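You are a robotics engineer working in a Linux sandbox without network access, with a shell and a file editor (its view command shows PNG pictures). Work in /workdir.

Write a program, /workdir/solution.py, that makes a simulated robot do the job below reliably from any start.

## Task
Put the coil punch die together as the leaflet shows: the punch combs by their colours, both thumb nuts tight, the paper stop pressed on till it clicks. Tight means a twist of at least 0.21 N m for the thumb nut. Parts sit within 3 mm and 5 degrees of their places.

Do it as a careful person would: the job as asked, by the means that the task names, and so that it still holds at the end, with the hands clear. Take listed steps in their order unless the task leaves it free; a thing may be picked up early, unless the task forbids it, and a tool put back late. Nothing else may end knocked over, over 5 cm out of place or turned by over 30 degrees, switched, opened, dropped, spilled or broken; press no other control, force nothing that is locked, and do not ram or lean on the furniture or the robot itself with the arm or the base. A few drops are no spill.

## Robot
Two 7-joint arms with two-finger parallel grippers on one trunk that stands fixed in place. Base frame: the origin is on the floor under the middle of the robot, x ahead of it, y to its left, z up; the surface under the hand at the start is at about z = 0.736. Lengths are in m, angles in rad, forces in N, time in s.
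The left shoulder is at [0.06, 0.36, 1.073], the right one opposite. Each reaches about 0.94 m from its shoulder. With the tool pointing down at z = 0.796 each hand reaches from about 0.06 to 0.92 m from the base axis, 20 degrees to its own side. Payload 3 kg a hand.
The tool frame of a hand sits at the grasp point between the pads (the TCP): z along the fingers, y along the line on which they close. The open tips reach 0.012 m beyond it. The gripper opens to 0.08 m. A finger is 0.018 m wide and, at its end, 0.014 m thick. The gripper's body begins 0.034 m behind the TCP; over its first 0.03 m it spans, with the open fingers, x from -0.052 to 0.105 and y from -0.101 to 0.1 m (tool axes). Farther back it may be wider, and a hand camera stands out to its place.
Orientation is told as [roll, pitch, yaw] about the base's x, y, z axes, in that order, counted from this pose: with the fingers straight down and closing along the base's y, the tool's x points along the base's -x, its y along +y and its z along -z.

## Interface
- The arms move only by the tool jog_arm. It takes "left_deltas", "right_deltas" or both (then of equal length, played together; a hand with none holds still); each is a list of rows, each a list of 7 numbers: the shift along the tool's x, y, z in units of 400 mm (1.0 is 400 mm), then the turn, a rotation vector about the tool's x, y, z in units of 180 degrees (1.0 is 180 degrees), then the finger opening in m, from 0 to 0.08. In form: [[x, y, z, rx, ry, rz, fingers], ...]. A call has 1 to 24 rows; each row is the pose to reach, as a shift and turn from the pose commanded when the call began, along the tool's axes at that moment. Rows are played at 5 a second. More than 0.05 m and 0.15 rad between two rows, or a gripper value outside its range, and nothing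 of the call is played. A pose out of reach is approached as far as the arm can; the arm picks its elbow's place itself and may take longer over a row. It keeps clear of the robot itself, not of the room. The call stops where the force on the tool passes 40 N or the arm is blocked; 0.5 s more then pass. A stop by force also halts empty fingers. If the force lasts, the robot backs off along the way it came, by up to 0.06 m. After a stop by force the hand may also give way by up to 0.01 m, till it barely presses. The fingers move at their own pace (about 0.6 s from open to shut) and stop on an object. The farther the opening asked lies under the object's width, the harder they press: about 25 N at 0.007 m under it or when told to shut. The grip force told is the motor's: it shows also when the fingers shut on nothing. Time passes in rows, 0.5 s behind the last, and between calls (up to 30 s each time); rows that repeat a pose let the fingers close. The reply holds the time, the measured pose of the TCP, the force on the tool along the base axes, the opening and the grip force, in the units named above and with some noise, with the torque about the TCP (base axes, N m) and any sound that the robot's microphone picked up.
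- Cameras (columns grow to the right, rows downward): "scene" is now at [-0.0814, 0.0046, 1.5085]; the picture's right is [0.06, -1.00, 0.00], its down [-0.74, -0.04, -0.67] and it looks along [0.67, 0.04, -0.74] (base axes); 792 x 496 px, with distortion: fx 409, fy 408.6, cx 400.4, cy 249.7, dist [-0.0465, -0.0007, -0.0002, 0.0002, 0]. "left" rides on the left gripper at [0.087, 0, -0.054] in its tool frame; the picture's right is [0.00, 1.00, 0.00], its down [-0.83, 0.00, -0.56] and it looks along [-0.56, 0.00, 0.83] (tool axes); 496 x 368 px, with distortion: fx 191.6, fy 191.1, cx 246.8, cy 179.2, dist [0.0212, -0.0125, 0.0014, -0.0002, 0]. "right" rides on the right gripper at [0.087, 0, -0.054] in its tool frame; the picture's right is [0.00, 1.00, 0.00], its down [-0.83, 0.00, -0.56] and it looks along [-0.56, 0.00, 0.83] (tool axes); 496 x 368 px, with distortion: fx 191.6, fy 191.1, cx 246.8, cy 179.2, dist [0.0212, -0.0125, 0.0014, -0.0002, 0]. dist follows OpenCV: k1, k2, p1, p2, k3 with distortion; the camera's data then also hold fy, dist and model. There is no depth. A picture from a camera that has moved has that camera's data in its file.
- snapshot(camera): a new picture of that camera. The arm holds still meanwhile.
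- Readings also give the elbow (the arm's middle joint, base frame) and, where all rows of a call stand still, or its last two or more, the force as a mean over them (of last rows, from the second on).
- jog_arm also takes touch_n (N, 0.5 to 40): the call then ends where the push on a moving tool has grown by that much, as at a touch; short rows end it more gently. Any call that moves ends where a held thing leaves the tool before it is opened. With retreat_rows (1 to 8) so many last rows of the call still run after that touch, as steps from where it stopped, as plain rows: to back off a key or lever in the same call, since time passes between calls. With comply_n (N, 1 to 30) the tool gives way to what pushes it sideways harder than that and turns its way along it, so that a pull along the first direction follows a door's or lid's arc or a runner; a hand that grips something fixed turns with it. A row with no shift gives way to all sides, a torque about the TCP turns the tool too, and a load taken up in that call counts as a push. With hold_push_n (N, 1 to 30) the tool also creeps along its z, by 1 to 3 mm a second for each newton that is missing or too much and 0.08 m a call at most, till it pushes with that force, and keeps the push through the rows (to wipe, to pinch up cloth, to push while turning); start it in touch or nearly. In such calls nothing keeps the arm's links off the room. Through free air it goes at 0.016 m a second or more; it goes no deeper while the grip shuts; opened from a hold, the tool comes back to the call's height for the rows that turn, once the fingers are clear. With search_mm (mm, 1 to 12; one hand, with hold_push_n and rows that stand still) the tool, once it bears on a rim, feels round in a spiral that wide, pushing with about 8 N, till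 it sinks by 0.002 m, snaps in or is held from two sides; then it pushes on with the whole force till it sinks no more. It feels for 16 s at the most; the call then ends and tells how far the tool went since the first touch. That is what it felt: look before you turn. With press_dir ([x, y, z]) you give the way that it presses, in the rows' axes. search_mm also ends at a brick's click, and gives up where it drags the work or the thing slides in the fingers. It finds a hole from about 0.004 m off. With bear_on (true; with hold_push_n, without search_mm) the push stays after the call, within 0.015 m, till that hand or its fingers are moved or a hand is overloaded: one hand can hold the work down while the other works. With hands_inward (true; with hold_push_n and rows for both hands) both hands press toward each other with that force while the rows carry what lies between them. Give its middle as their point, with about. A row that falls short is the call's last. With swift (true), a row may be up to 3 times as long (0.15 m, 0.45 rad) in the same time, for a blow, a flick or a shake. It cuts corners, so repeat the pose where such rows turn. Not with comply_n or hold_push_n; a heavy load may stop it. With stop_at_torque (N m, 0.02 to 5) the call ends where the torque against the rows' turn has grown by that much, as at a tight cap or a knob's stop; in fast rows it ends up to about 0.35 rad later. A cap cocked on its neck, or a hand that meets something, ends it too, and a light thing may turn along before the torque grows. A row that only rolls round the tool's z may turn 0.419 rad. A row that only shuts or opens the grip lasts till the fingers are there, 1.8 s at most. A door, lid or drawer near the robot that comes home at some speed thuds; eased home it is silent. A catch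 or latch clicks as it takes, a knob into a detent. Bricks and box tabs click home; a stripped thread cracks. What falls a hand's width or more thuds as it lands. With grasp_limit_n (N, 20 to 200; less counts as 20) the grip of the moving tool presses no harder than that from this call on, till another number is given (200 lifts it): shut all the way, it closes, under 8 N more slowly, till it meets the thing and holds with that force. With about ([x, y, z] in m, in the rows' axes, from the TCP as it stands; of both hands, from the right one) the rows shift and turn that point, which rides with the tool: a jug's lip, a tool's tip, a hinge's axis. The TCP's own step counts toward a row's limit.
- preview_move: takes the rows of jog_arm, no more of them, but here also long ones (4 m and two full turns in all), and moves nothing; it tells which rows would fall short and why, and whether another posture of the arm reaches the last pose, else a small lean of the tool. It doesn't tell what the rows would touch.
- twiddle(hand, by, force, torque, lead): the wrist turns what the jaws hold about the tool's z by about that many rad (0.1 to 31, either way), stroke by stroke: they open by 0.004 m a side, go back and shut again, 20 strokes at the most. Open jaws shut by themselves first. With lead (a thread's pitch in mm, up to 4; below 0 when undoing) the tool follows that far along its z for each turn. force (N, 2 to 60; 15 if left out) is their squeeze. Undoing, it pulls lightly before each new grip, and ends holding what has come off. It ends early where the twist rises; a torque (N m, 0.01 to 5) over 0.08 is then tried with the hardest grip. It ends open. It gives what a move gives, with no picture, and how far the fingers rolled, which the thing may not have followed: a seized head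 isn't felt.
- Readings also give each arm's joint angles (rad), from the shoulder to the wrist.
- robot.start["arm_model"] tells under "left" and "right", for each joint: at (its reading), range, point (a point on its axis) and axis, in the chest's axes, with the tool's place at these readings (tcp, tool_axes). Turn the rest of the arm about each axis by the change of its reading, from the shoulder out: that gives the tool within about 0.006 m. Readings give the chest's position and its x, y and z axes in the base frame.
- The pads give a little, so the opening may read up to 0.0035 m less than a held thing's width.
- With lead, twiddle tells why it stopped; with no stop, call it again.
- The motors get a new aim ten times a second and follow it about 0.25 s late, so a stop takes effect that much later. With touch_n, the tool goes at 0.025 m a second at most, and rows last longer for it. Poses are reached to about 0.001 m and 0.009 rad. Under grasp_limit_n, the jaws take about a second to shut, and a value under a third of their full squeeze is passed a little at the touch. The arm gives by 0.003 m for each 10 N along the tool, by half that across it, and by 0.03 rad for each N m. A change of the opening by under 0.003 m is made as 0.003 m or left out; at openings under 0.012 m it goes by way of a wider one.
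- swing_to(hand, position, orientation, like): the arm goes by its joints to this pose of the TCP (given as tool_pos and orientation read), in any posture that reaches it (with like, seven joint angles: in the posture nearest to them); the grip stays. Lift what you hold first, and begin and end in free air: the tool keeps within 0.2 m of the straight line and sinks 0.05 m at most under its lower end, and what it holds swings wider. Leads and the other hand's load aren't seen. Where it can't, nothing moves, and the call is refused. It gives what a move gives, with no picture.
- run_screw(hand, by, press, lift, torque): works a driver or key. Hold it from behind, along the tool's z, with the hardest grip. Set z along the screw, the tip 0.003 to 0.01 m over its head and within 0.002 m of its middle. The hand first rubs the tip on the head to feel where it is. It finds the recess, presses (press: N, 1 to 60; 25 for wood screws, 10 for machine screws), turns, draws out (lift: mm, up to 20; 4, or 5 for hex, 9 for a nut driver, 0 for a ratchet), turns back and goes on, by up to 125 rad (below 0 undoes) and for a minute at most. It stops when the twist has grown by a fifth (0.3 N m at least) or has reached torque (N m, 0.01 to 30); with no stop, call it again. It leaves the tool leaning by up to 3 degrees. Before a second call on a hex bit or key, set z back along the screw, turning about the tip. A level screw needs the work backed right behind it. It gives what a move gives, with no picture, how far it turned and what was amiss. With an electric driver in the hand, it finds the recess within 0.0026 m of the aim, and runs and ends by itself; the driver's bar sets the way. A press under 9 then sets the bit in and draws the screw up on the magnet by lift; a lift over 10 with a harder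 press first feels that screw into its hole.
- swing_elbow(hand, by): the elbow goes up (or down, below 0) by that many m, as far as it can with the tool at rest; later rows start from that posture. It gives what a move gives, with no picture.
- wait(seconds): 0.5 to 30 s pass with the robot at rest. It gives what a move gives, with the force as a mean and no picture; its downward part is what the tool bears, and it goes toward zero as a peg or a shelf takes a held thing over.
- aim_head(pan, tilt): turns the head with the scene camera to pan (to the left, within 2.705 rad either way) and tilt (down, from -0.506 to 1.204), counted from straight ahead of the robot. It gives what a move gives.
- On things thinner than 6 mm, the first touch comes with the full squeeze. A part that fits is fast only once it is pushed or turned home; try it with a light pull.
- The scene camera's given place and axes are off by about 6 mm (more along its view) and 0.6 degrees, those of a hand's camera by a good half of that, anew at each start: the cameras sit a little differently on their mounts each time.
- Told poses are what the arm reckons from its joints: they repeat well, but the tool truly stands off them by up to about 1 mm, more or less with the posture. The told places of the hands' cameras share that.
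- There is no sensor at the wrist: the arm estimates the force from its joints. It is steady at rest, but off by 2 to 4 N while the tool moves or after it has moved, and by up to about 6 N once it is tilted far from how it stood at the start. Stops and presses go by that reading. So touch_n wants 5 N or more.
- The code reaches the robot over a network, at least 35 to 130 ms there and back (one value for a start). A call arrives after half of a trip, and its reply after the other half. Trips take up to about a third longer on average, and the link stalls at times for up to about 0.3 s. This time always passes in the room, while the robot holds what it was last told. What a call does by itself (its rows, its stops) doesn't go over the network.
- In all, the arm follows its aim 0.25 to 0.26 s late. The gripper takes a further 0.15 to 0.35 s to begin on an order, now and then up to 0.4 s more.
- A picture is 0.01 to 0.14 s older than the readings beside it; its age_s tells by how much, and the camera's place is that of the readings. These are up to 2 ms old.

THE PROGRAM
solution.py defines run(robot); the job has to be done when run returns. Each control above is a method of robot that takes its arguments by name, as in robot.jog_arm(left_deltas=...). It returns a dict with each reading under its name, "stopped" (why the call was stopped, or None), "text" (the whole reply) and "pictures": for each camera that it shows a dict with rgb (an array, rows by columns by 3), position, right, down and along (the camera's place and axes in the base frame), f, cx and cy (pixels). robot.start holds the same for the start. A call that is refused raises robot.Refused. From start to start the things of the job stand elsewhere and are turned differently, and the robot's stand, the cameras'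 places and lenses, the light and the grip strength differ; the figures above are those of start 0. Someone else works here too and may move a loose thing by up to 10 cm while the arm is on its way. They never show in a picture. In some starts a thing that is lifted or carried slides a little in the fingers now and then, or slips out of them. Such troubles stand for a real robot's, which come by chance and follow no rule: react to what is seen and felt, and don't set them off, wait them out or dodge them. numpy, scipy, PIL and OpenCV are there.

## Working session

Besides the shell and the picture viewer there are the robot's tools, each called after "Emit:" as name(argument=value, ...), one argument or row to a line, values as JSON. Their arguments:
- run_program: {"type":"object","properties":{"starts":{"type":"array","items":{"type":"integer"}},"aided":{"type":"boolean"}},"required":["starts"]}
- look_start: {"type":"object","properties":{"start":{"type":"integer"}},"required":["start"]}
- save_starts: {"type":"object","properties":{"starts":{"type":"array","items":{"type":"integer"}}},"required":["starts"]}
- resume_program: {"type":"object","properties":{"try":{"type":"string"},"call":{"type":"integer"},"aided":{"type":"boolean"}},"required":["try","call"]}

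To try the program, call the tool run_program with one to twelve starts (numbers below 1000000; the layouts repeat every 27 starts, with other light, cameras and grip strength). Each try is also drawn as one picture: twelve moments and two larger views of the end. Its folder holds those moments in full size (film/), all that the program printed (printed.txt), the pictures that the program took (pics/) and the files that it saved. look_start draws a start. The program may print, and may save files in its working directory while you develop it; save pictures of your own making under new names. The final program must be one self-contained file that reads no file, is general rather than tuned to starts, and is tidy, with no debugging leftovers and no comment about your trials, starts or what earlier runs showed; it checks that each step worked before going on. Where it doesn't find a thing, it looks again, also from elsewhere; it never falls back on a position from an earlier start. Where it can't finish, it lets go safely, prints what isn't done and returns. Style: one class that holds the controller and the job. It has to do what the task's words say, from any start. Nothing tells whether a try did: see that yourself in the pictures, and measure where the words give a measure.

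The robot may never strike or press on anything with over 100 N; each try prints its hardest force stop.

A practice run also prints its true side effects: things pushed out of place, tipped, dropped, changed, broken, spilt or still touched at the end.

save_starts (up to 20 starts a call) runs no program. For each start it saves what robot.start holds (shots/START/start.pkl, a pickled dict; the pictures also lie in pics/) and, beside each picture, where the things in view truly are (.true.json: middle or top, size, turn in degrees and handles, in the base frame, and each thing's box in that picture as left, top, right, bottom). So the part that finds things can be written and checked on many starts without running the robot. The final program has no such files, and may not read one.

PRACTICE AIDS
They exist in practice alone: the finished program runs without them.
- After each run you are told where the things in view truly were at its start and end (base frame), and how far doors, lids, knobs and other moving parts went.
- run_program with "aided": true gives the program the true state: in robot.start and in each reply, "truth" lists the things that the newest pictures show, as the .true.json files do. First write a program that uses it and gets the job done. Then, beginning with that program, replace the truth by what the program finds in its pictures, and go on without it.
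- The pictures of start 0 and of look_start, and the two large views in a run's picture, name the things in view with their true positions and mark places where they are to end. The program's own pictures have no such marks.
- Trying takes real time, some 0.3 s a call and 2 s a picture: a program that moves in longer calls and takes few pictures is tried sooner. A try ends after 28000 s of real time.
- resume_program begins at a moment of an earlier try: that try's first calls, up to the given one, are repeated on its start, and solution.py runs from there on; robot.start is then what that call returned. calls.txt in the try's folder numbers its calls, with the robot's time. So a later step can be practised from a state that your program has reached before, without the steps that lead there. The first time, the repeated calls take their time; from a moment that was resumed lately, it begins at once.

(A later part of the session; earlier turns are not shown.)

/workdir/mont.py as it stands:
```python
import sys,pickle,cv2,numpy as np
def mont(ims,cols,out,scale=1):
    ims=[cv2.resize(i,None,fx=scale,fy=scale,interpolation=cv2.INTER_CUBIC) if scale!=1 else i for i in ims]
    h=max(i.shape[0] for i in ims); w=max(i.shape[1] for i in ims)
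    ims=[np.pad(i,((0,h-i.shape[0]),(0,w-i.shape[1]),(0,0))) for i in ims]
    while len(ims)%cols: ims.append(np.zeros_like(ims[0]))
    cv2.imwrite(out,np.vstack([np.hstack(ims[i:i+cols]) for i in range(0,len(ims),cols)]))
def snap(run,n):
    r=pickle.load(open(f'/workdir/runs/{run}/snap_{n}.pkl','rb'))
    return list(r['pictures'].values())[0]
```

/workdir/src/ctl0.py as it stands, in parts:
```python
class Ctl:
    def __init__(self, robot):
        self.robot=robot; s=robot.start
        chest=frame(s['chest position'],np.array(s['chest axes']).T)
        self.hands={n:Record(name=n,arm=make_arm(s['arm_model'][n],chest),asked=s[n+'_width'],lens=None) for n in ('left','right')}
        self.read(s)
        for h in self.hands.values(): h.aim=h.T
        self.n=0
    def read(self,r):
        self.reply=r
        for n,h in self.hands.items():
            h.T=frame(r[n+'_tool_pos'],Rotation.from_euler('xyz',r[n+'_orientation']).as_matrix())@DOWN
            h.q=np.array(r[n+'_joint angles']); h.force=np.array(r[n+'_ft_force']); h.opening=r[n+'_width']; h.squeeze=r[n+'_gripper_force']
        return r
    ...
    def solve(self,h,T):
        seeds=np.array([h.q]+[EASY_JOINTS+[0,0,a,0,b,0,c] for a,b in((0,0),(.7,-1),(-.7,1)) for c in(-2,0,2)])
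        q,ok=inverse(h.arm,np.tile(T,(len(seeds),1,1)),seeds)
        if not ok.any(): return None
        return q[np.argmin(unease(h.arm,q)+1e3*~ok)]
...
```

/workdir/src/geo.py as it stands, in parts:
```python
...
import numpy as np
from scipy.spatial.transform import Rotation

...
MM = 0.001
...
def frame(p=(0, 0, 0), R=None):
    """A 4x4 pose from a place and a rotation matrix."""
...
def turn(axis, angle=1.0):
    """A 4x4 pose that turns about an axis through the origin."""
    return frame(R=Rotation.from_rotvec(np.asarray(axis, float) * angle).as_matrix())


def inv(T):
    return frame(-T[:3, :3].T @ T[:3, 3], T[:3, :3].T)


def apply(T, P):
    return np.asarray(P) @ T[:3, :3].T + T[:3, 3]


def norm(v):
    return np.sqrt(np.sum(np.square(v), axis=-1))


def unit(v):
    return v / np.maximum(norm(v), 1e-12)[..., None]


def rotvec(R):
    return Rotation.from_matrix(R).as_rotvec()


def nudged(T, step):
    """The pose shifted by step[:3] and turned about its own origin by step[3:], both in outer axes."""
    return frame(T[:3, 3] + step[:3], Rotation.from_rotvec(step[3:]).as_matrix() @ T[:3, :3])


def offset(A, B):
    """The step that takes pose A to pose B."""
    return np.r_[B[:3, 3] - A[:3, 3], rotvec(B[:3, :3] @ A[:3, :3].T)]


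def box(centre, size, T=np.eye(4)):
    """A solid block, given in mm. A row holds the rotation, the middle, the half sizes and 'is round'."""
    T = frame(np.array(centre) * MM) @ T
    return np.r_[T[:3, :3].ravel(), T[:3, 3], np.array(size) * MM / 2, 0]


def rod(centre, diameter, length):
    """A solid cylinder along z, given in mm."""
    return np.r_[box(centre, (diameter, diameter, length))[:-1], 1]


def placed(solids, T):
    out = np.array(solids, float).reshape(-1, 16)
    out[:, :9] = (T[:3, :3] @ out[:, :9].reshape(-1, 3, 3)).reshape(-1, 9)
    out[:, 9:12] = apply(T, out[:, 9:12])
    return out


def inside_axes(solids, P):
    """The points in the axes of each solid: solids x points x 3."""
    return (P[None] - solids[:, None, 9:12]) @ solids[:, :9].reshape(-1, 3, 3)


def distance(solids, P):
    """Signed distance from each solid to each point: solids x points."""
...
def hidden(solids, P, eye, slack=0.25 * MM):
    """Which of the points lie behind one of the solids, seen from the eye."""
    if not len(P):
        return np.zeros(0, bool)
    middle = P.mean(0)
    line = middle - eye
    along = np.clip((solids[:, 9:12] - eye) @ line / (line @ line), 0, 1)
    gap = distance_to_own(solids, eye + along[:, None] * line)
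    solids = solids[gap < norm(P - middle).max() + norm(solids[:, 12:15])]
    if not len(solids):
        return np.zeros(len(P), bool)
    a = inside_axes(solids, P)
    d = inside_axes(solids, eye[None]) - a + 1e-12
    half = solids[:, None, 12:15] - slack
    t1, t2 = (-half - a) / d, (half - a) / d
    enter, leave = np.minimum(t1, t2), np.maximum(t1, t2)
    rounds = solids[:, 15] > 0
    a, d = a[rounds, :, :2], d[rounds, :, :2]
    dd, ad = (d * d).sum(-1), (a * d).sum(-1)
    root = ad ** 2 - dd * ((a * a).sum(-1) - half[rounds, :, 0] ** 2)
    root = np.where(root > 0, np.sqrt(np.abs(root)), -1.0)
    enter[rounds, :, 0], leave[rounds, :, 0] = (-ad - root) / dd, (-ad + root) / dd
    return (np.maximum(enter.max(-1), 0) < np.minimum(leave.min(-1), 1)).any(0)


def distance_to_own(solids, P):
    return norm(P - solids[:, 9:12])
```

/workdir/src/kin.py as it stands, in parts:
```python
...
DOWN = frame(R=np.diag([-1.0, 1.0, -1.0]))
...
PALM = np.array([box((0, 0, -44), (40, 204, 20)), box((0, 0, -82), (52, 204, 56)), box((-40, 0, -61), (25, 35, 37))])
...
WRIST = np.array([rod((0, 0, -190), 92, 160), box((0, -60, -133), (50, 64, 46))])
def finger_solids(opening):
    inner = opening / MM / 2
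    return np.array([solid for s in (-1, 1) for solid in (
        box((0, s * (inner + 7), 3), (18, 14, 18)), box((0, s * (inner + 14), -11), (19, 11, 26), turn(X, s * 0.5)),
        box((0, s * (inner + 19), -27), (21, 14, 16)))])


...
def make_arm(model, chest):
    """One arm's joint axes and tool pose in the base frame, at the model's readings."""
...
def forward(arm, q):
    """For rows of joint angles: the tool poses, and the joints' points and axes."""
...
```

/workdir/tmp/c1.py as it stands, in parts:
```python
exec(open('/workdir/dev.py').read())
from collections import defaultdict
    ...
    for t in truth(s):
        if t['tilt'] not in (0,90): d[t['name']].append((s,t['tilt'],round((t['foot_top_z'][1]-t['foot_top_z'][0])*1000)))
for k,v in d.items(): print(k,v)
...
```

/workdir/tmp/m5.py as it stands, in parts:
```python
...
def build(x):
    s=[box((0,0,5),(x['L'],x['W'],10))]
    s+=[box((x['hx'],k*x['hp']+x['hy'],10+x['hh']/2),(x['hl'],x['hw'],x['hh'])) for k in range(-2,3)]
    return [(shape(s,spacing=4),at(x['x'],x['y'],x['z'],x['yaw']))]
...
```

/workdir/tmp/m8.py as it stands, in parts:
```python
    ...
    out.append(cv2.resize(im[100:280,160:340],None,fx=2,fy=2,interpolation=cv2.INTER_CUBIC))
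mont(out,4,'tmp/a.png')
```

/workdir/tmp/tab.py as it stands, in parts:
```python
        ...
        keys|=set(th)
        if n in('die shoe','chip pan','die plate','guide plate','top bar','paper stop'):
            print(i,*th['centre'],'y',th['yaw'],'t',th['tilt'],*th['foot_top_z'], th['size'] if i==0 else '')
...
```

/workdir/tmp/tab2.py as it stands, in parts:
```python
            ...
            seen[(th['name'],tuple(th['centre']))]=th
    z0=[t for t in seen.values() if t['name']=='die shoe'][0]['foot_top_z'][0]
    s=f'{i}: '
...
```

```bash
cd /workdir && mkdir -p old && cp -r src dev.py old/ && cat > src/vis.py <<'EOF'


# ---------------------------------------------------------------- shapes and their edges
# An edge row holds: place, direction, the normals of its two faces, their widths, and 'shows only as an outline'.

def box_edges(half, spacing):
    rows = []
    for k, sa, sb in itertools.product(range(3), (-1, 1), (-1, 1)):
        a, b, E = (k + 1) % 3, (k + 2) % 3, np.eye(3)
        span = half[k] - min(2 * MM, half[k] / 2)
        for s in np.linspace(-span, span, int(np.clip(2 * span / spacing + 1, 2, 40))):
            rows.append(np.r_[s * E[k] + sa * half[a] * E[a] + sb * half[b] * E[b], E[k], sa * E[a], sb * E[b],
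                              2 * half[b], 2 * half[a], 0])
    return np.array(rows)


def spokes(count, shift=0.0):
    angles = (np.arange(count) + shift) * 2 * np.pi / count
    return np.c_[np.cos(angles), np.sin(angles), 0 * angles]


def rod_edges(half, spacing):
    radius, count = half[0], 12 if half[0] < 3 * MM else 28
    sides = zip(spokes(count), spokes(count, -0.5), spokes(count, 0.5))
    heights = np.linspace(-1, 1, max(2, int(2 * half[2] / spacing))) * (half[2] - MM)
    rows = [np.r_[radius * out + h * Z, Z, before, after, 1, 1, 1] for out, before, after in sides for h in heights]
    if radius > 2 * MM:
        rows += [np.r_[radius * out + k * half[2] * Z, np.cross(Z, out), k * Z, out, 2 * radius, 2 * half[2], 0]
                 for out in spokes(int(2 * np.pi * radius / spacing)) for k in (-1, 1)]
    return np.array(rows)


def hole(centre, diameter, facing=1):
    """The edge rows of a bore's mouth, given in mm."""
    return np.array([np.r_[(centre + diameter / 2 * out) * MM, np.cross(Z, out), facing * Z, facing * Z, 1, 1, 0]
                     for out in spokes(max(8, int(diameter * 2)))])


def stroke(start, end, spacing, facing=Z):
    """The edge rows of a straight line on a face, given in mm."""
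    start, end = np.array(start, float), np.array(end, float)
    count = int(norm(end - start) / spacing) + 1
    return np.array([np.r_[(start + (k + 0.5) / count * (end - start)) * MM, unit(end - start), facing, facing, 1, 1, 0]
                     for k in range(count)])


def shape(solids, marks=(), spacing=2.0, unseen=(), **more):
    """A rigid thing: its solids and the edges to be looked for. Unseen solids block views and hands only."""
    edges = []
    for s in solids:
        rows = rod_edges(s[12:15], min(spacing, 2.5) * MM) if s[15] else box_edges(s[12:15], spacing * MM)
        rows[:, :12] = (rows[:, :12].reshape(-1, 4, 3) @ s[:9].reshape(3, 3).T).reshape(-1, 12)
        rows[:, :3] += s[9:12]
        edges.append(rows)
    every, edges = np.array([*solids, *unseen]), np.vstack([*edges, *marks])
    edges = edges[distance(every, edges[:, :3] + 0.3 * MM * (edges[:, 6:9] + edges[:, 9:12])).min(0) > -0.25 * MM]
    hull = np.vstack([corners(s) for s in every])
    return Record(solids=every, edges=np.random.default_rng(0).permutation(edges), hull=hull, radius=norm(hull).max(),
                  **more)


def facing_eye(edges, eyes):
    """For eyes in a shape's axes: how squarely each edge's two faces are seen, and whether the edge shows."""
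    facing = np.stack([eyes @ n.T - (n * edges[:, :3]).sum(1) for n in (edges[:, 6:9], edges[:, 9:12])], -1)
    facing /= norm(eyes)[:, None, None]
    return facing, np.where(edges[:, 14] > 0, facing[..., 0] * facing[..., 1] < 0, facing.max(-1) > 0.05)


def seen_edges(form, T, view, others):
    """The edge points of a shape at pose T that this view can show, in the shape's axes, and their trust."""
    eye = view.T[:3, 3]
    own_eye = apply(inv(T), eye)
    facing, shows = (a[0] for a in facing_eye(form.edges, own_eye[None]))
    width = facing * form.edges[:, 12:14] * view.focal / norm(own_eye)
    trust = np.where(((width > 0.4) & (width < 3)).any(1) & (form.edges[:, 14] == 0), 0.25, 1.0)
    world = apply(T, form.edges[:, :3])
    shows[shows] = in_picture(view, *project(view, world[shows]))
    shows[shows] = ~hidden(view.robot, world[shows], eye, -1.5 * MM)
    shows[shows] = ~hidden(np.vstack([placed(form.solids, T), others]), world[shows], eye)
    return form.edges[shows, :3], form.edges[shows, 3:6], trust[shows]


# ---------------------------------------------------------------- pictures

def project(view, P):
    """Pixels of base-frame points, and the points in the camera's axes."""
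    C = (P - view.T[:3, 3]) @ view.T[:3, :3]
    return C[..., :2] / np.maximum(C[..., 2:], 1e-3) * view.focal + view.centre, C


def rays(view, uv):
    return unit(np.concatenate([(uv - view.centre) / view.focal, np.ones_like(uv[..., :1])], -1) @ view.T[:3, :3].T)


def in_picture(view, uv, C, border=5):
    return (C[..., 2] > 0.02) & (uv > border).all(-1) & (uv < view.size - 1 - border).all(-1)


def sample(image, uv, how=cv2.INTER_LINEAR):
    """The image's values at any array of pixels; zero outside it."""
    count = uv.size // 2
    grid = np.zeros((count // 2048 + 1, 2048, 2), np.float32)
    grid.reshape(-1, 2)[:count] = uv.reshape(-1, 2)
    out = cv2.remap(image, grid, None, how)
    return out.reshape((-1,) + image.shape[2:])[:count].reshape(uv.shape[:-1] + image.shape[2:])


def edge_normals(view, P, D):
    """Pixels of edge points, the edges' normals there, and how the pixels' shift along them follows the points."""
    uv, C = project(view, P)
    xy, d = C[..., :2] / C[..., 2:], D @ view.T[:3, :3]
    along = unit(d[..., :2] - xy * d[..., 2:])
    n = np.stack([-along[..., 1], along[..., 0]], -1)
    slope = np.concatenate([n, -(n * xy).sum(-1, keepdims=True)], -1) * view.focal / C[..., 2:]
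    return uv, n, slope @ view.T[:3, :3].T


def find_edges(view, uv, n, reach):
    """How far along its normal the picture's edge lies from each pixel, and how clear that edge is (0 to 1)."""
    steps = np.arange(-reach - 1, reach + 1.01, 0.5)
    line = uv[:, None] + steps[:, None] * n[:, None]
    gx, gy = sample(view.gx, line, cv2.INTER_CUBIC), sample(view.gy, line, cv2.INTER_CUBIC)
    nx, ny = n[:, :1, None], n[:, 1:, None]
    change, aslant = norm(gx * nx + gy * ny), norm(gx * ny - gy * nx)
    strength = (np.maximum(change - aslant, 0) * sample(view.gain, line))[:, 1:-1]
    before, mid, after = change[:, :-2], change[:, 1:-1], change[:, 2:]
    worth = np.sqrt(strength) * ((mid >= before) & (mid > after)) * np.exp(-0.5 * (steps[1:-1] / reach) ** 2)
    rows, best = np.arange(len(uv)), worth.argmax(1)
    before, mid, after, strength = (a[rows, best] for a in (before, mid, after, strength))
    shift = steps[1:-1][best] + 0.25 * np.clip((after - before) / np.maximum(2 * mid - before - after, 1e-9), -1, 1)
    return shift, (worth[rows, best] > 0) * strength ** 2 / (strength ** 2 + 9)


def make_view(picture, camera, robot):
    """A picture made ready for measuring; robot holds the solids of the arms as they stood."""
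    rgb = picture['rgb'].astype(np.float32) / 255
    focal, centre = float(picture['f']), np.array([picture['cx'], picture['cy']])
    K, square = ([[focal, 0, centre[0]], [0, fy, centre[1]], [0, 0, 1]] for fy in (picture.get('fy', focal), focal))
    grid = cv2.initUndistortRectifyMap(np.array(K), np.array(picture.get('dist', np.zeros(5)), float), None,
                                       np.array(square), rgb.shape[1::-1], cv2.CV_32FC1)
    if camera.name == 'scene':
        white = 0.75 * np.median(rgb[rgb.min(-1) >= np.percentile(rgb.min(-1), 85)], 0)
    else:
        white = np.median(rgb[-8:, 100:400], (0, 1))
    rgb = np.clip(cv2.remap(rgb / white, *grid, cv2.INTER_CUBIC, borderMode=cv2.BORDER_REPLICATE), 0.01, None)
    light = cv2.GaussianBlur(rgb ** 2.2, (0, 0), 0.6)
    gx, gy = (cv2.Sobel(light, cv2.CV_32F, k, 1 - k, ksize=3) / 8 for k in (1, 0))
    gain = (norm(light) + 0.03) ** -0.55
    gain /= np.median(norm(gx) * gain)
    told = frame(picture['position'], rotation(np.array([picture[k] for k in ('right', 'down', 'along')]).T))
    view = Record(camera=camera, rgb=light ** (1 / 2.2), gx=gx, gy=gy, gain=gain, focal=focal, centre=centre,
                  size=np.array(rgb.shape[1::-1]), told=told, T=told @ camera.error, robot=robot, maps={})
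    uv = np.stack(np.meshgrid(*[np.arange(2, k, 4.0) for k in view.size]), -1)
    eye = view.T[:3, 3]
    covered = hidden(robot, eye + rays(view, uv).reshape(-1, 3), eye, -2 * MM).reshape(uv.shape[:2])
    view.clear = 1 - cv2.resize(covered.astype(np.float32), tuple(view.size))
    return view


def grain(view, blur):
    """A map of the picture's edges: their direction as a doubled angle (two channels), and where it is clear."""
    if blur not in view.maps:
        xx, yy, xy = ((a * b).sum(-1) * view.gain ** 2 for a, b in ((view.gx, view.gx), (view.gy, view.gy),
                                                                     (view.gx, view.gy)))
        power = xx + yy
        scale = view.clear / (np.sqrt(power * cv2.dilate(power, np.ones((5, 5)))) + 25)
        view.maps[blur] = np.dstack([cv2.GaussianBlur(a * scale, (0, 0), blur) * (1 + blur / 2)
                                     for a in (xx - yy, 2 * xy)] + [view.clear])
    return view.maps[blur]


# ---------------------------------------------------------------- fitting shapes to pictures

def belief(T, shift, tilt, spin=None, axes=np.eye(3)):
    """An expected pose with its weight, from how far it may be shifted (mm) and turned (rad) along the axes."""
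    spread = np.r_[np.ones(3) * shift * MM, np.ones(3) * tilt if spin is None else [tilt, tilt, spin]]
    both = np.kron(np.eye(2), axes)
    return T, both @ np.diag(spread ** -2.0) @ both.T


def solids_of(things):
    return np.vstack([placed(t.form.solids, t.T) for t in things] + [np.zeros((0, 16))])


def adjust(things, beliefs, views, others=(), reaches=((5, 4, 3), (2, 2, 1.5)), sway=None, cameras=()):
    """Moves the things till their edges lie on the pictures' edges, as far as the beliefs about them allow.

    sway tells for each view by how many mm it may be out of its place; the cameras' mounts are fitted as well.
    """
    sway = np.zeros(len(views)) if sway is None else np.ones(len(views)) * sway
    swayed = np.zeros((len(views), 6))
    first_view, first_camera = 6 * len(things), 6 * (len(things) + len(views))
    size = first_camera + 6 * len(cameras)
    for group in reaches:
        around = [solids_of([o for o in (*things, *others) if o is not t]) for t in things]
        sights = [(i, j, *seen_edges(t.form, t.T, v, around[i])) for i, t in enumerate(things)
                  for j, v in enumerate(views)]
        for reach in group:
            pulls = [(offset(t.T, T), weight) for t, (T, weight) in zip(things, beliefs)]
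            pulls += [(-now, belief(None, s + 1e-3, (s + 1e-3) * 0.003)[1]) for now, s in zip(swayed, sway)]
            pulls += [(offset(c.error, np.eye(4)), belief(None, 6, 0.01)[1]) for c in cameras]
            held, blocks = block_diag(*[weight for _, weight in pulls]), []
            for i, j, P, D, trust in sights:
                if len(P):
                    T, view = things[i].T, views[j]
                    P = apply(T, P)
                    uv, n, slope = edge_normals(view, P, D @ T[:3, :3].T)
                    shift, clear = find_edges(view, uv, n, reach)
                    of_view = -np.c_[slope, np.cross(P - view.T[:3, 3], slope)]
                    J, at = [slope, np.cross(P - T[:3, 3], slope), of_view], [6 * i, first_view + 6 * j]
                    for k, camera in enumerate(cameras):
                        if camera is view.camera:
                            J.append(of_view @ np.kron(np.eye(2), view.told[:3, :3]))
                            at.append(first_camera + 6 * k)
                    blocks.append((np.hstack(J), (np.array(at)[:, None] + np.arange(6)).ravel(), shift,
                                   clear * trust * 2 / np.sqrt(1 + len(P) / 100)))
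            step = np.zeros(size)
            for width in (reach, 0.4 * reach, 0.25 * reach):
                H, g = held.copy(), held @ np.concatenate([way for way, _ in pulls])
                for J, at, shift, weight in blocks:
                    weighted = J.T * (weight / (1 + ((shift - J @ step[at]) / width) ** 2) ** 2)
                    H[np.ix_(at, at)] += weighted @ J
                    g[at] += weighted @ shift
                step = np.linalg.solve(H, g)
            step = step.reshape(-1, 6)
            for t, move in zip(things, step):
                t.T = nudged(t.T, move)
            for camera, move in zip(cameras, step[first_camera // 6:]):
                camera.error = nudged(camera.error, move)
            swayed += step[len(things):len(things) + len(views)]
            for view, move, s in zip(views, swayed, sway):
                if s or cameras:
                    view.T = nudged(view.told @ view.camera.error, move)


def edge_agreement(form, T, views, others):
    """The share of a shape's visible edges that the pictures show, and how many edge points were in view."""
    hits = count = 0
    for view in views:
        P, D, trust = seen_edges(form, T, view, others)
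        if len(P):
            shift, clear = find_edges(view, *edge_normals(view, apply(T, P), D @ T[:3, :3].T)[:2], 1.5)
            hits += (trust * clear * np.exp(-0.5 * (shift / 0.6) ** 2)).sum()
            count += trust.sum()
    return hits / (count + 5), count


def sweep(form, turns, places, views, blur, points=60):
    """How well a shape's edges suit the pictures, for each of its turns (poses) at each of the places."""
    hits, count = np.zeros((2, len(places), len(turns)), np.float32)
    for view in views:
        eyes = np.einsum('nji,nj->ni', turns[:, :3, :3], view.T[:3, 3] - places.mean(0) - turns[:, :3, 3])
        shows = facing_eye(form.edges, eyes)[1]
        which, row = np.nonzero(shows & (shows.cumsum(1) <= points))
        P, D = (np.einsum('nij,nj->ni', turns[which, :3, :3], form.edges[row, k:k + 3]) for k in (0, 3))
        P += turns[which, :3, 3]
        n = edge_normals(view, P + places.mean(0), D)[1]
        doubled = np.float32([n[:, 0] ** 2 - n[:, 1] ** 2, 2 * n[:, 0] * n[:, 1]])
        starts = np.searchsorted(which, np.arange(len(turns)))
        lens = np.array([[view.focal, 0, view.centre[0]], [0, view.focal, view.centre[1]], [0, 0, 1]]) @ view.T[:3, :3].T
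        A, B = np.float32(lens @ P.T), np.float32((places - view.T[:3, 3]) @ lens.T)
        chunk = max(1, 200000 // len(P))
        for k in range(0, len(places), chunk):
            u, v, w = A[:, None] + B[k:k + chunk].T[:, :, None]
            w = np.maximum(w, 1e-3)
            found = sample(grain(view, blur), np.stack([u / w, v / w], -1))
            hits[k:k + chunk] += np.add.reduceat(found[..., 0] * doubled[0] + found[..., 1] * doubled[1], starts, 1)
            count[k:k + chunk] += np.add.reduceat(found[..., 2], starts, 1)
    return hits / (count + points / 2)
EOF
python - <<'EOF'
import re
s=open('/workdir/src/geo.py').read()
s=s.replace("from scipy.spatial.transform import Rotation","from scipy.linalg import block_diag\nfrom scipy.spatial.transform import Rotation")
s=s.replace('''def nudged(''','''def rotation(R):
    """The true rotation matrix nearest to a rounded one."""
    return Rotation.from_matrix(R).as_matrix()


def nudged(''')
s=s.replace('''def inside_axes(''','''def corners(solid):
    """The corners of a block, or points round the rims of a rod."""
    around = spokes(16) if solid[15] else np.array([[1, 1, 0], [1, -1, 0], [-1, 1, 0], [-1, -1, 0]])
    return (np.vstack([around + Z, around - Z]) * solid[12:15]) @ solid[:9].reshape(3, 3).T + solid[9:12]


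def inside_axes(''')
s=s.replace("gap = distance_to_own(solids, eye + along[:, None] * line)","gap = norm(eye + along[:, None] * line - solids[:, 9:12])")
s=s[:s.index("\n\ndef distance_to_own")]
sp='''def spokes(count, shift=0.0):
    """Level unit vectors all round."""
    angles = (np.arange(count) + shift) * 2 * np.pi / count
    return np.c_[np.cos(angles), np.sin(angles), 0 * angles]


'''
s=s.replace("def box(",sp+"def box(")
open('/workdir/src/geo.py','w').write(s)
s=open('/workdir/src/vis.py').read()
s=s[:s.index("def spokes")]+s[s.index("def rod_edges"):]
open('/workdir/src/vis.py','w').write(s)
s=open('/workdir/src/kin.py').read()
s+='''

def between(a, b, diameter):
    """A solid cylinder from one point to another."""
    R = Rotation.align_vectors([unit(b - a)], [Z])[0].as_matrix()
    return placed(rod((0, 0, 0), diameter, norm(b - a) / MM), frame((a + b) / 2, R))[0]


def arm_solids(arm, q, T, opening):
    """The solids of an arm and its hand that can come in a camera's way."""
    joints = forward(arm, q[None])[1][0]
    links = [between(joints[1], joints[3], 150), between(joints[3], joints[5], 130),
             between(joints[5], apply(T, -0.207 * Z), 110)]
    return np.vstack([links, placed(np.vstack([finger_solids(opening), PALM, WRIST]), T)])
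'''
open('/workdir/src/kin.py','w').write(s)
EOF
cat > src/parts.py <<'EOF'


# ---------------------------------------------------------------- the things of the job (sizes in mm)

PILLARS = (-85, 85)
AXIS = 12


def bores(x, diameter, thickness):
    return [hole((x, 0, k * thickness / 2), diameter, k) for k in (-1, 1)]


def plate_shape(thickness, pierced, colour):
    marks = [m for x in PILLARS for m in bores(x, 10.6, thickness)]
    marks += [m for k in range(20 * pierced) for m in bores((k - 9.5) * 6.2, 4, thickness)]
    return shape([box((0, 0, 0), (204, 36, thickness))], marks, 4, kind='plate', colour=colour)


def comb_shape(pins, colour):
    return shape([box((0, 0, 0), (24, 16, 20))] + [rod(((k - 1.5) * 6.2, 0, -10 - pins / 2), 3.3, pins) for k in range(4)],
                 kind='comb', colour=colour)


def tube_shape(kind, diameter, length, colour):
    return shape([rod((0, 0, 0), diameter, length)], bores(0, 10.6, length), kind=kind, colour=colour)


PAN = shape([box((0, 0, 0), (132, 26, 18))], [stroke((-63, y, 9), (63, y, 9), 4) for y in (-11, 11)], 4,
            kind='pan', colour='orange')
DIE_PLATE = plate_shape(10, True, 'slate')
GUIDE_PLATE = plate_shape(12, True, 'gold')
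TOP_BAR = plate_shape(12, False, 'steel')
COMBS = {'blue': comb_shape(21, 'blue'), 'yellow': comb_shape(23, 'yellow'), 'red': comb_shape(25, 'red')}
RING = tube_shape('ring', 26, 6, 'gold')
SLEEVE = tube_shape('sleeve', 22, 21, 'black')
NUT = shape([rod((0, 0, 3), 30, 12), rod((0, 0, -6), 18, 6)], bores(0, 8.4, 18), kind='nut', colour='steel')
STOP = shape([rod((0, 0, 0), 20, 36)], [hole((0, 0, -18), 6.4, -1)], kind='stop', colour='white')

SHOE = shape([box((0, 0, 7.5), (220, 100, 15)), rod((-73, -31, 22), 6, 14)]
             + [box((0, AXIS + y, 16.5), (100, 3, 3)) for y in (-17, 17)]
             + [s for x in PILLARS for s in (box((x, AXIS, 25), (36, 40, 20)), rod((x, AXIS, 65.5), 10, 61),
                                             rod((x, AXIS, 104.5), 8, 17))], spacing=4, kind='shoe', colour='green')
BOARD = shape([box((0, 0, 5), (249, 259, 10))] + [box((85, 48 * k, 24), (22, 34, 28)) for k in range(-2, 3)], spacing=4,
              unseen=[rod((x, y, 10 + h / 2), d, h) for y in (32, 96) for x, d, h in ((-75, 9, 10), (5, 16, 12), (5, 9, 22))]
              + [rod((5, y, 15), 6, 10) for y in (-32, -96)], kind='board', colour='wood')
RACK = shape([box((0, 0, 5), (236, 196, 10))] + [box((0, y, 16), (200, 10, 12)) for y in (-55, 55)], spacing=4,
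             kind='rack', colour='wood')
LEAFLET = shape([box((51, 0, 141), (3, 420, 297), turn(Y, 0.35))], spacing=8, kind='leaflet', colour='white')
EOF
cat > dev.py <<'EOF'
import pickle,glob,json,sys,os,time
for f in ('geo','vis','kin','parts','find','plan','job'):
    if os.path.exists(f'/workdir/src/{f}.py'): exec(compile(open(f'/workdir/src/{f}.py').read(),f'/workdir/src/{f}.py','exec'))
np.set_printoptions(precision=3,suppress=True,linewidth=180)
cv2.setNumThreads(1)
sys.path.insert(0,'/workdir')
from mont import mont
NONE=np.zeros((0,16))
def at(x,y,z,yaw): return frame(np.array([x,y,z])*MM)@turn(Z,np.radians(yaw))
def rundir(s): return '%03d_start%d'%(11+s//9,s)
def load(s,n): return pickle.load(open(f'/workdir/runs/{rundir(s)}/snap_{n}.pkl','rb'))
def truth(s): return load(s,'scene')['truth']
def layout(s):
    d=[t for t in truth(s) if t['name']=='die plate'][0]
    return frame([*d['centre'][:2],d['centre'][2]-.027])@turn(Z,np.radians(d['yaw']+90))
def dataset(s,errors=None):
    st=pickle.load(open(f'/workdir/shots/{s}/start.pkl','rb'))
    chest=frame(st['chest position'],np.array(st['chest axes']).T)
    arms={n:make_arm(st['arm_model'][n],chest) for n in('left','right')}
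    cams={n:Record(name=n,error=np.eye(4) if errors is None else errors[n]) for n in('left','right','scene')}
    out={}
    for n in ['r%d'%i for i in range(7)]+['l%d'%i for i in range(6)]+['scene']:
        if not os.path.exists(f'/workdir/runs/{rundir(s)}/snap_{n}.pkl'): continue
        r=load(s,n); cam,p=list(r['pictures'].items())[0]; S=r.get('state')
        rob=NONE if S is None else np.vstack([arm_solids(arms[h],np.array(S[h+'_joint angles']),frame(S[h+'_tool_pos'],Rotation.from_euler('xyz',S[h+'_orientation']).as_matrix())@DOWN,S[h+'_width']) for h in arms])
        out[n]=make_view(p,cams[cam],rob)
    return out,cams
def pic(v): return np.clip(v.rgb[...,::-1]*165,0,255).astype(np.uint8)
def draw(v,items,k=4,pad=12,flip=True,others=NONE,size=None):
    pts=[project(v,apply(T,seen_edges(form,T,v,others)[0]))[0] for form,T in items]
    pts=np.vstack(pts)
    if not len(pts): return np.zeros((10,10,3),np.uint8)
    lo=np.maximum(pts.min(0)-pad,0).astype(int); hi=(pts.max(0)+pad).astype(int)
    c=np.ascontiguousarray(pic(v)[lo[1]:hi[1],lo[0]:hi[0]])
    if size: k=size/max(c.shape[:2])
    im=cv2.resize(c,None,fx=k,fy=k,interpolation=cv2.INTER_CUBIC)
    for q in np.round((pts-lo+.5)*k-.5).astype(int):
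        im[max(q[1],0):q[1]+2,max(q[0],0):q[0]+2]=(255,0,255)
    return im[::-1,::-1].copy() if flip and v.camera.name!='scene' else im
def ortho(v,T,ur,vr,res,grid=10):
    u=np.arange(ur[0],ur[1],res); w=np.arange(vr[1],vr[0],-res)
    P=apply(T,np.stack([*np.meshgrid(u,w),np.zeros((len(w),len(u)))],-1)*MM)
    im=np.ascontiguousarray(sample(np.ascontiguousarray(pic(v)),project(v,P)[0],cv2.INTER_CUBIC))
    if grid:
        for k in range(int(np.ceil(ur[0]/grid)),int(ur[1]/grid)+1):
            c=int(round((k*grid-ur[0])/res))
            if c<im.shape[1]: im[::5,c]=(0,255,255); k%2 or cv2.putText(im,str(k*grid),(c+1,10),0,.35,(0,0,255))
        for k in range(int(np.ceil(vr[0]/grid)),int(vr[1]/grid)+1):
            c=int(round((vr[1]-k*grid)/res))
            if c<im.shape[0]: im[c,::5]=(0,255,255); k%2 or cv2.putText(im,str(k*grid),(0,c-1),0,.35,(0,0,255))
    return im
def pfit(build,x0,sets,reaches=(3,2,2,1.5,1.5)):
    """build(x)->form ; sets: list of (T,views,others); fits the dims x with all poses free"""
    from scipy.spatial import cKDTree
    x=dict(x0); keys=list(x); Ts=[s[0] for s in sets]
    for reach in reaches:
        f=build(x); alt=[build({**x,k:x[k]+1e-3}) for k in keys]; n=len(keys)
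        dP=[]
        for a in alt:
            dd,j=cKDTree(a.edges[:,:9]).query(f.edges[:,:9]); dP.append((a.edges[j,:3]-f.edges[:,:3])/1e-3*(dd<1e-4)[:,None])
        tree=cKDTree(f.edges[:,:6]); rows=[]
        for i,(_,views,others) in enumerate(sets):
            T=Ts[i]
            for v in views:
                P,D,W=seen_edges(f,T,v,others)
                if not len(P): continue
                j=tree.query(np.c_[P,D])[1]; Pw=apply(T,P); uv,nn,g=edge_normals(v,Pw,D@T[:3,:3].T); s,c=find_edges(v,uv,nn,reach)
                J=np.zeros((len(P),n+6*len(sets))); J[:,:n]=np.array([((d[j]@T[:3,:3].T)*g).sum(1) for d in dP]).T
                J[:,n+6*i:n+6*i+6]=np.c_[g*MM,np.cross(Pw-T[:3,3],g)*.01]; rows.append((J,s,c*W))
        A,b,w=(np.concatenate(r) for r in zip(*rows)); d=np.zeros(A.shape[1])
        for it in range(4):
            ww=w/(1+((b-A@d)/(reach*.3 if it else reach))**2)**2
            d=np.linalg.solve(A.T@(A*ww[:,None])+.3*np.eye(A.shape[1]),A.T@(ww*b))
        for k,dk in zip(keys,d): x[k]+=dk
        Ts=[nudged(T,d[n+6*i:n+6*i+6]*[MM,MM,MM,.01,.01,.01]) for i,T in enumerate(Ts)]
    print('n',len(b),'med|r|',np.median(np.abs((b-A@d)[w>.5])).round(3),{k:round(float(x[k]),2) for k in keys})
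    return x,Ts
EOF
cat > tmp/a1.py <<'EOF'
exec(open('/workdir/dev.py').read())
t0=time.time(); V,cams=dataset(0); print(time.time()-t0)
F=layout(0)
sh=Record(form=SHOE,T=at(639,-27,736,-2)); bo=Record(form=BOARD,T=F@at(74,-564,0,.5)); ra=Record(form=RACK,T=F@at(80,0,0,0))
le=Record(form=LEAFLET,T=at(813,-75,736,-5))
th=[sh,bo,ra,le]
t0=time.time()
adjust(th,[belief(t.T,20,.001,.2) for t in th],list(V.values()),reaches=((10,8,6),(4,3),(2,2,1.5)),sway=.4,cameras=list(cams.values()))
print(time.time()-t0)
for t in th: print(t.form.kind,t.T[:3,3]*1000,np.degrees(rotvec(t.T[:3,:3])),edge_agreement(t.form,t.T,V.values(),NONE))
for c in cams.values(): print(c.name,offset(np.eye(4),c.error)*1000)
mont([draw(V[n],[(t.form,t.T) for t in th],size=750) for n in ('scene','r4','l1','r0')],2,'tmp/a.png')
EOF
export OMP_NUM_THREADS=1; python tmp/a1.py
```

```text
1.0116069316864014
0.5916178226470947
shoe [638.235 -25.966 736.767] [-0.014  0.003 -2.028] (np.float64(0.5293901040238378), np.float64(2782.75))
board [ 580.364 -232.403  735.56 ] [-0.005 -0.01  -5.5  ] (np.float64(0.6645326206878851), np.float64(2042.75))
rack [644.914 327.63  736.627] [ 0.008  0.003 -5.514] (np.float64(0.5572818929145249), np.float64(1520.0))
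leaflet [802.773 -80.546 739.408] [ 0.009  0.007 -4.74 ] (np.float64(0.6750104045943969), np.float64(591.5))
left [ 1.629  2.843 -4.836 -0.462  2.636 -7.775]
right [-3.629  1.696  2.439 -2.283  0.976 -4.831]
scene [ 5.296 -1.767  1.937 -7.307  2.863 -3.721]
```

View /workdir/tmp/a.png

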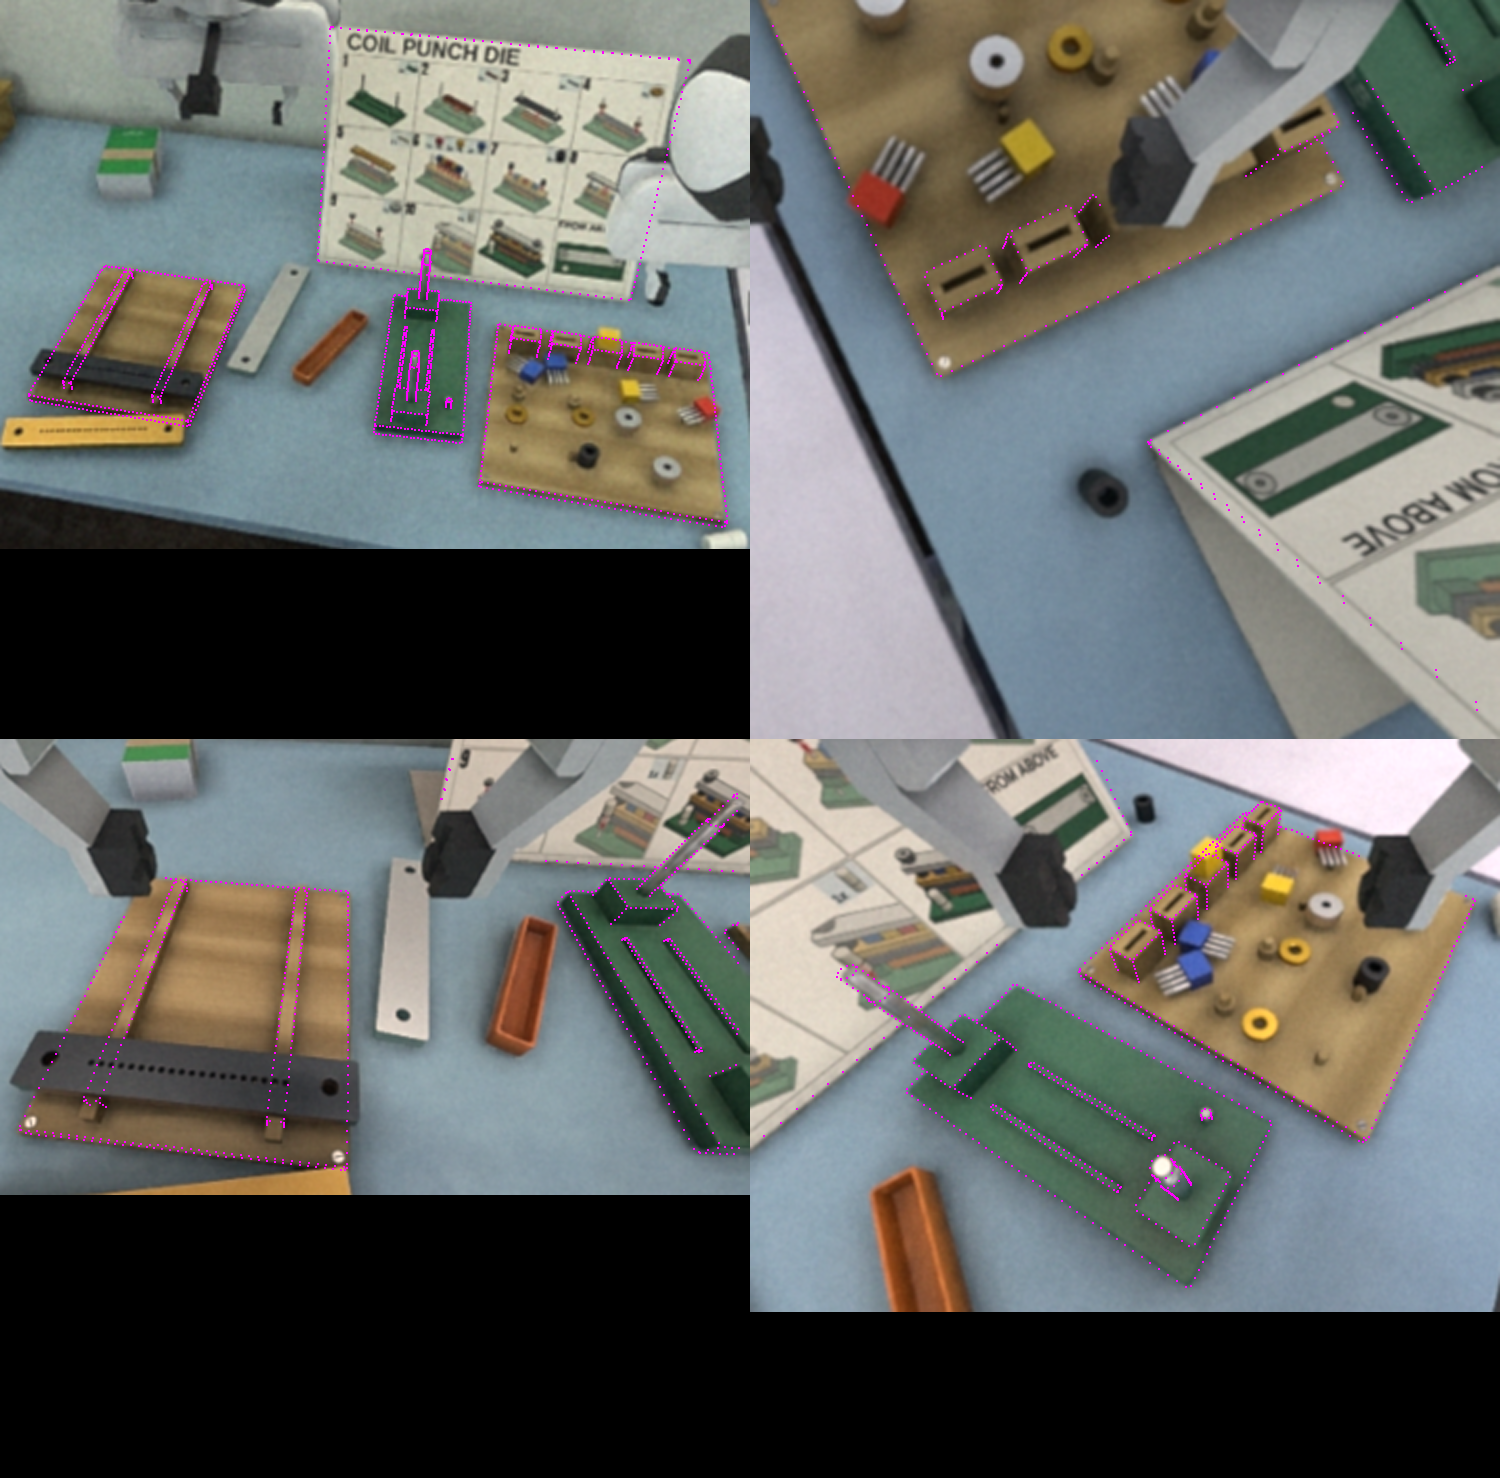

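```bash
cd /workdir && cat > tmp/a2.py <<'EOF'
exec(open('/workdir/dev.py').read())
def local(form,T,views,r,dyaw,step=.004):
    g=np.arange(-r,r+1e-6,step); places=T[:3,3]+np.stack(np.meshgrid(g,g,[0]),-1).reshape(-1,3)
    turns=np.array([frame(R=T[:3,:3])@turn(Z,a) for a in np.arange(-dyaw,dyaw+1e-6,.025)])
    s=sweep(form,turns,places,views,1.5,100); i,j=np.unravel_index(s.argmax(),s.shape)
    return frame(places[i])@turns[j]
res={}
for s in range(27):
    V,cams=dataset(s); F=layout(s); vs=list(V.values())
    t=[t for t in truth(s) if t['name']=='die shoe'][0]; z=t['foot_top_z'][0]; F[2,3]=z
    T=frame([*t['centre'][:2],z])@turn(Z,np.radians(t['yaw']))
    sh=Record(form=SHOE,T=T)
    bo=Record(form=BOARD,T=local(BOARD,F@at(70,-565,0,0),[V['scene']],.06,.15))
    ra=Record(form=RACK,T=local(RACK,bo.T@at(7,565,0,0),[V['scene']],.02,.05))
    le=Record(form=LEAFLET,T=local(LEAFLET,bo.T@at(207,172,0,0),[V['scene']],.05,.05))
    th=[sh,bo,ra,le]
    adjust(th,[belief(t.T,[20,20,1],.001,.2) for t in th],vs,reaches=((8,6,5),(4,3),(2,2,1.5)),sway=.4,cameras=list(cams.values()))
    print(s,[round(edge_agreement(t.form,t.T,vs,NONE)[0],2).item() for t in th],(offset(T,sh.T)[:3]*1000).round(1),*[(offset(np.eye(4),inv(bo.T)@t.T)[[0,1,2,5]]*1000).round(0) for t in th[2:]],(bo.T[:3,3]*1000).round(0))
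    res[s]=dict(T={t.form.kind:t.T for t in th},E={k:c.error for k,c in cams.items()})
pickle.dump(res,open('tmp/big.pkl','wb'))
EOF
export OMP_NUM_THREADS=1; time python tmp/a2.py
```

```text
0 [0.53, 0.67, 0.55, 0.38] [-0.7  1.1  0.2] [ 11. 564.   1.  -1.] [222. 172.   1.  50.] [ 580. -232.  735.]
1 [0.52, 0.67, 0.34, 0.46] [-0.4  0.3 -0.4] [ 11. 564.   1.  -1.] [228. 130.   3. -51.] [ 694. -157.  729.]
2 [0.56, 0.73, 0.2, 0.38] [-0.2  0.2  0.4] [ 11. 572.   0.   5.] [242. 155.   4.  94.] [ 755. -117.  735.]
3 [0.54, 0.71, 0.36, 0.38] [0.2 0.5 0.5] [ 10. 574.   1.  -1.] [235. 225.   1.  24.] [ 646. -196.  736.]
4 [0.62, 0.76, 0.42, 0.3] [-0.2 -0.2  1.3] [ 28. 565.   0.  -0.] [226. 143.  -2. -86.] [ 632. -134.  738.]
5 [0.51, 0.37, 0.29, 0.63] [-0.3  1.4  0.1] [ 11. 568.   0.   3.] [188. 229.   4.  12.] [ 678. -261.  739.]
6 [0.58, 0.41, 0.28, 0.1] [ 0.1 -0.8  0.9] [ 30. 566.   0.  -1.] [260. 171.  -1. -94.] [ 744. -312.  749.]
7 [0.52, 0.79, 0.35, 0.22] [0.7 0.5 0.9] [ 11. 564.   1.  -1.] [191. 174.  -1. -41.] [ 662. -260.  748.]
8 [0.54, 0.36, 0.28, 0.54] [-0.3 -0.1 -0.3] [ 11. 566.  -0.  -1.] [222. 155.   3. 102.] [ 637. -222.  733.]
9 [0.46, 0.71, 0.31, 0.47] [ 0.1  0.1 -0.1] [ -5. 564.   1.  -3.] [235. 134.   4. -98.] [ 652. -193.  730.]
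10 [0.45, 0.45, 0.28, 0.28] [0.2 1.1 2.7] [  8. 564.  -3.   2.] [255. 131.  -3.  70.] [ 644. -169.  743.]
11 [0.49, 0.42, 0.14, 0.28] [0.1 0.  0.5] [  3. 560.  -3.  -1.] [215. 186.   2.   9.] [ 606. -157.  731.]
12 [0.52, 0.7, 0.39, 0.32] [ 0.2 -0.3  0.4] [ 10. 565.   1.  -1.] [199. 157.   1. -53.] [650. -73. 747.]
13 [0.56, 0.37, 0.24, 0.2] [-0.2 -1.   0.6] [  9. 565.  -1.   2.] [ 202.  144.    2. -122.] [ 573. -237.  739.]
14 [0.51, 0.36, 0.17, 0.18] [-0.1 -0.2  1.9] [ -2. 573.  -4.  -6.] [252. 223.  -2. 102.] [ 630. -175.  748.]
15 [0.53, 0.7, 0.58, 0.68] [-0.2  0.6  0.1] [ 11. 564.   1.   0.] [213. 197.   4. -77.] [671. -57. 730.]
16 [0.51, 0.38, 0.34, 0.22] [0.1 0.2 0.7] [ -2. 564.   1.  -1.] [238. 152.  -1.  71.] [ 580. -114.  734.]
17 [0.48, 0.69, 0.4, 0.38] [0.1 0.5 0.8] [ 11. 564.  -0.   4.] [247. 191.  -2.   9.] [ 645. -228.  741.]
18 [0.51, 0.4, 0.15, 0.5] [ 0.1  0.3 -0.9] [ -6. 566.   3.  29.] [224. 219.   4. -32.] [673. -85. 735.]
19 [0.56, 0.73, 0.29, 0.35] [-0.2 -0.   0.6] [ 13. 564.   0.   1.] [206. 219.   1. -77.] [ 557. -147.  731.]
20 [0.45, 0.32, 0.36, 0.17] [0.5 0.2 1.7] [ -5. 565.   1.   2.] [236. 188.  -1. -39.] [ 735. -105.  749.]
21 [0.55, 0.68, 0.42, 0.3] [0.8 0.8 0.7] [  9. 565.   2.   2.] [206. 231.  -1. -38.] [ 727. -155.  740.]
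22 [0.6, 0.72, 0.54, 0.27] [-0.4 -0.1  0.7] [ 10. 564.   1.   0.] [260. 207.  -1.  -8.] [ 675. -128.  740.]
23 [0.43, 0.19, 0.33, 0.16] [-0.3  0.3  0.6] [ -3. 562.  -2.  12.] [247. 186.  -1. -22.] [ 577. -242.  738.]
24 [0.59, 0.74, 0.52, 0.34] [-0.   0.8  0.8] [ 11. 564.   1.   2.] [257. 206.  -1.  69.] [ 570. -151.  733.]
25 [0.46, 0.37, 0.31, 0.15] [0.6 0.2 1.4] [-12. 564.   1.   1.] [233. 146.  -3.  15.] [ 705. -166.  749.]
26 [0.55, 0.73, 0.44, 0.17] [-0.4  0.6  1.2] [ 11. 564.   1.  -0.] [256. 183.  -1.  -7.] [ 587. -246.  743.]
real	0m42.238s
user	0m40.533s
sys	0m0.904s
```

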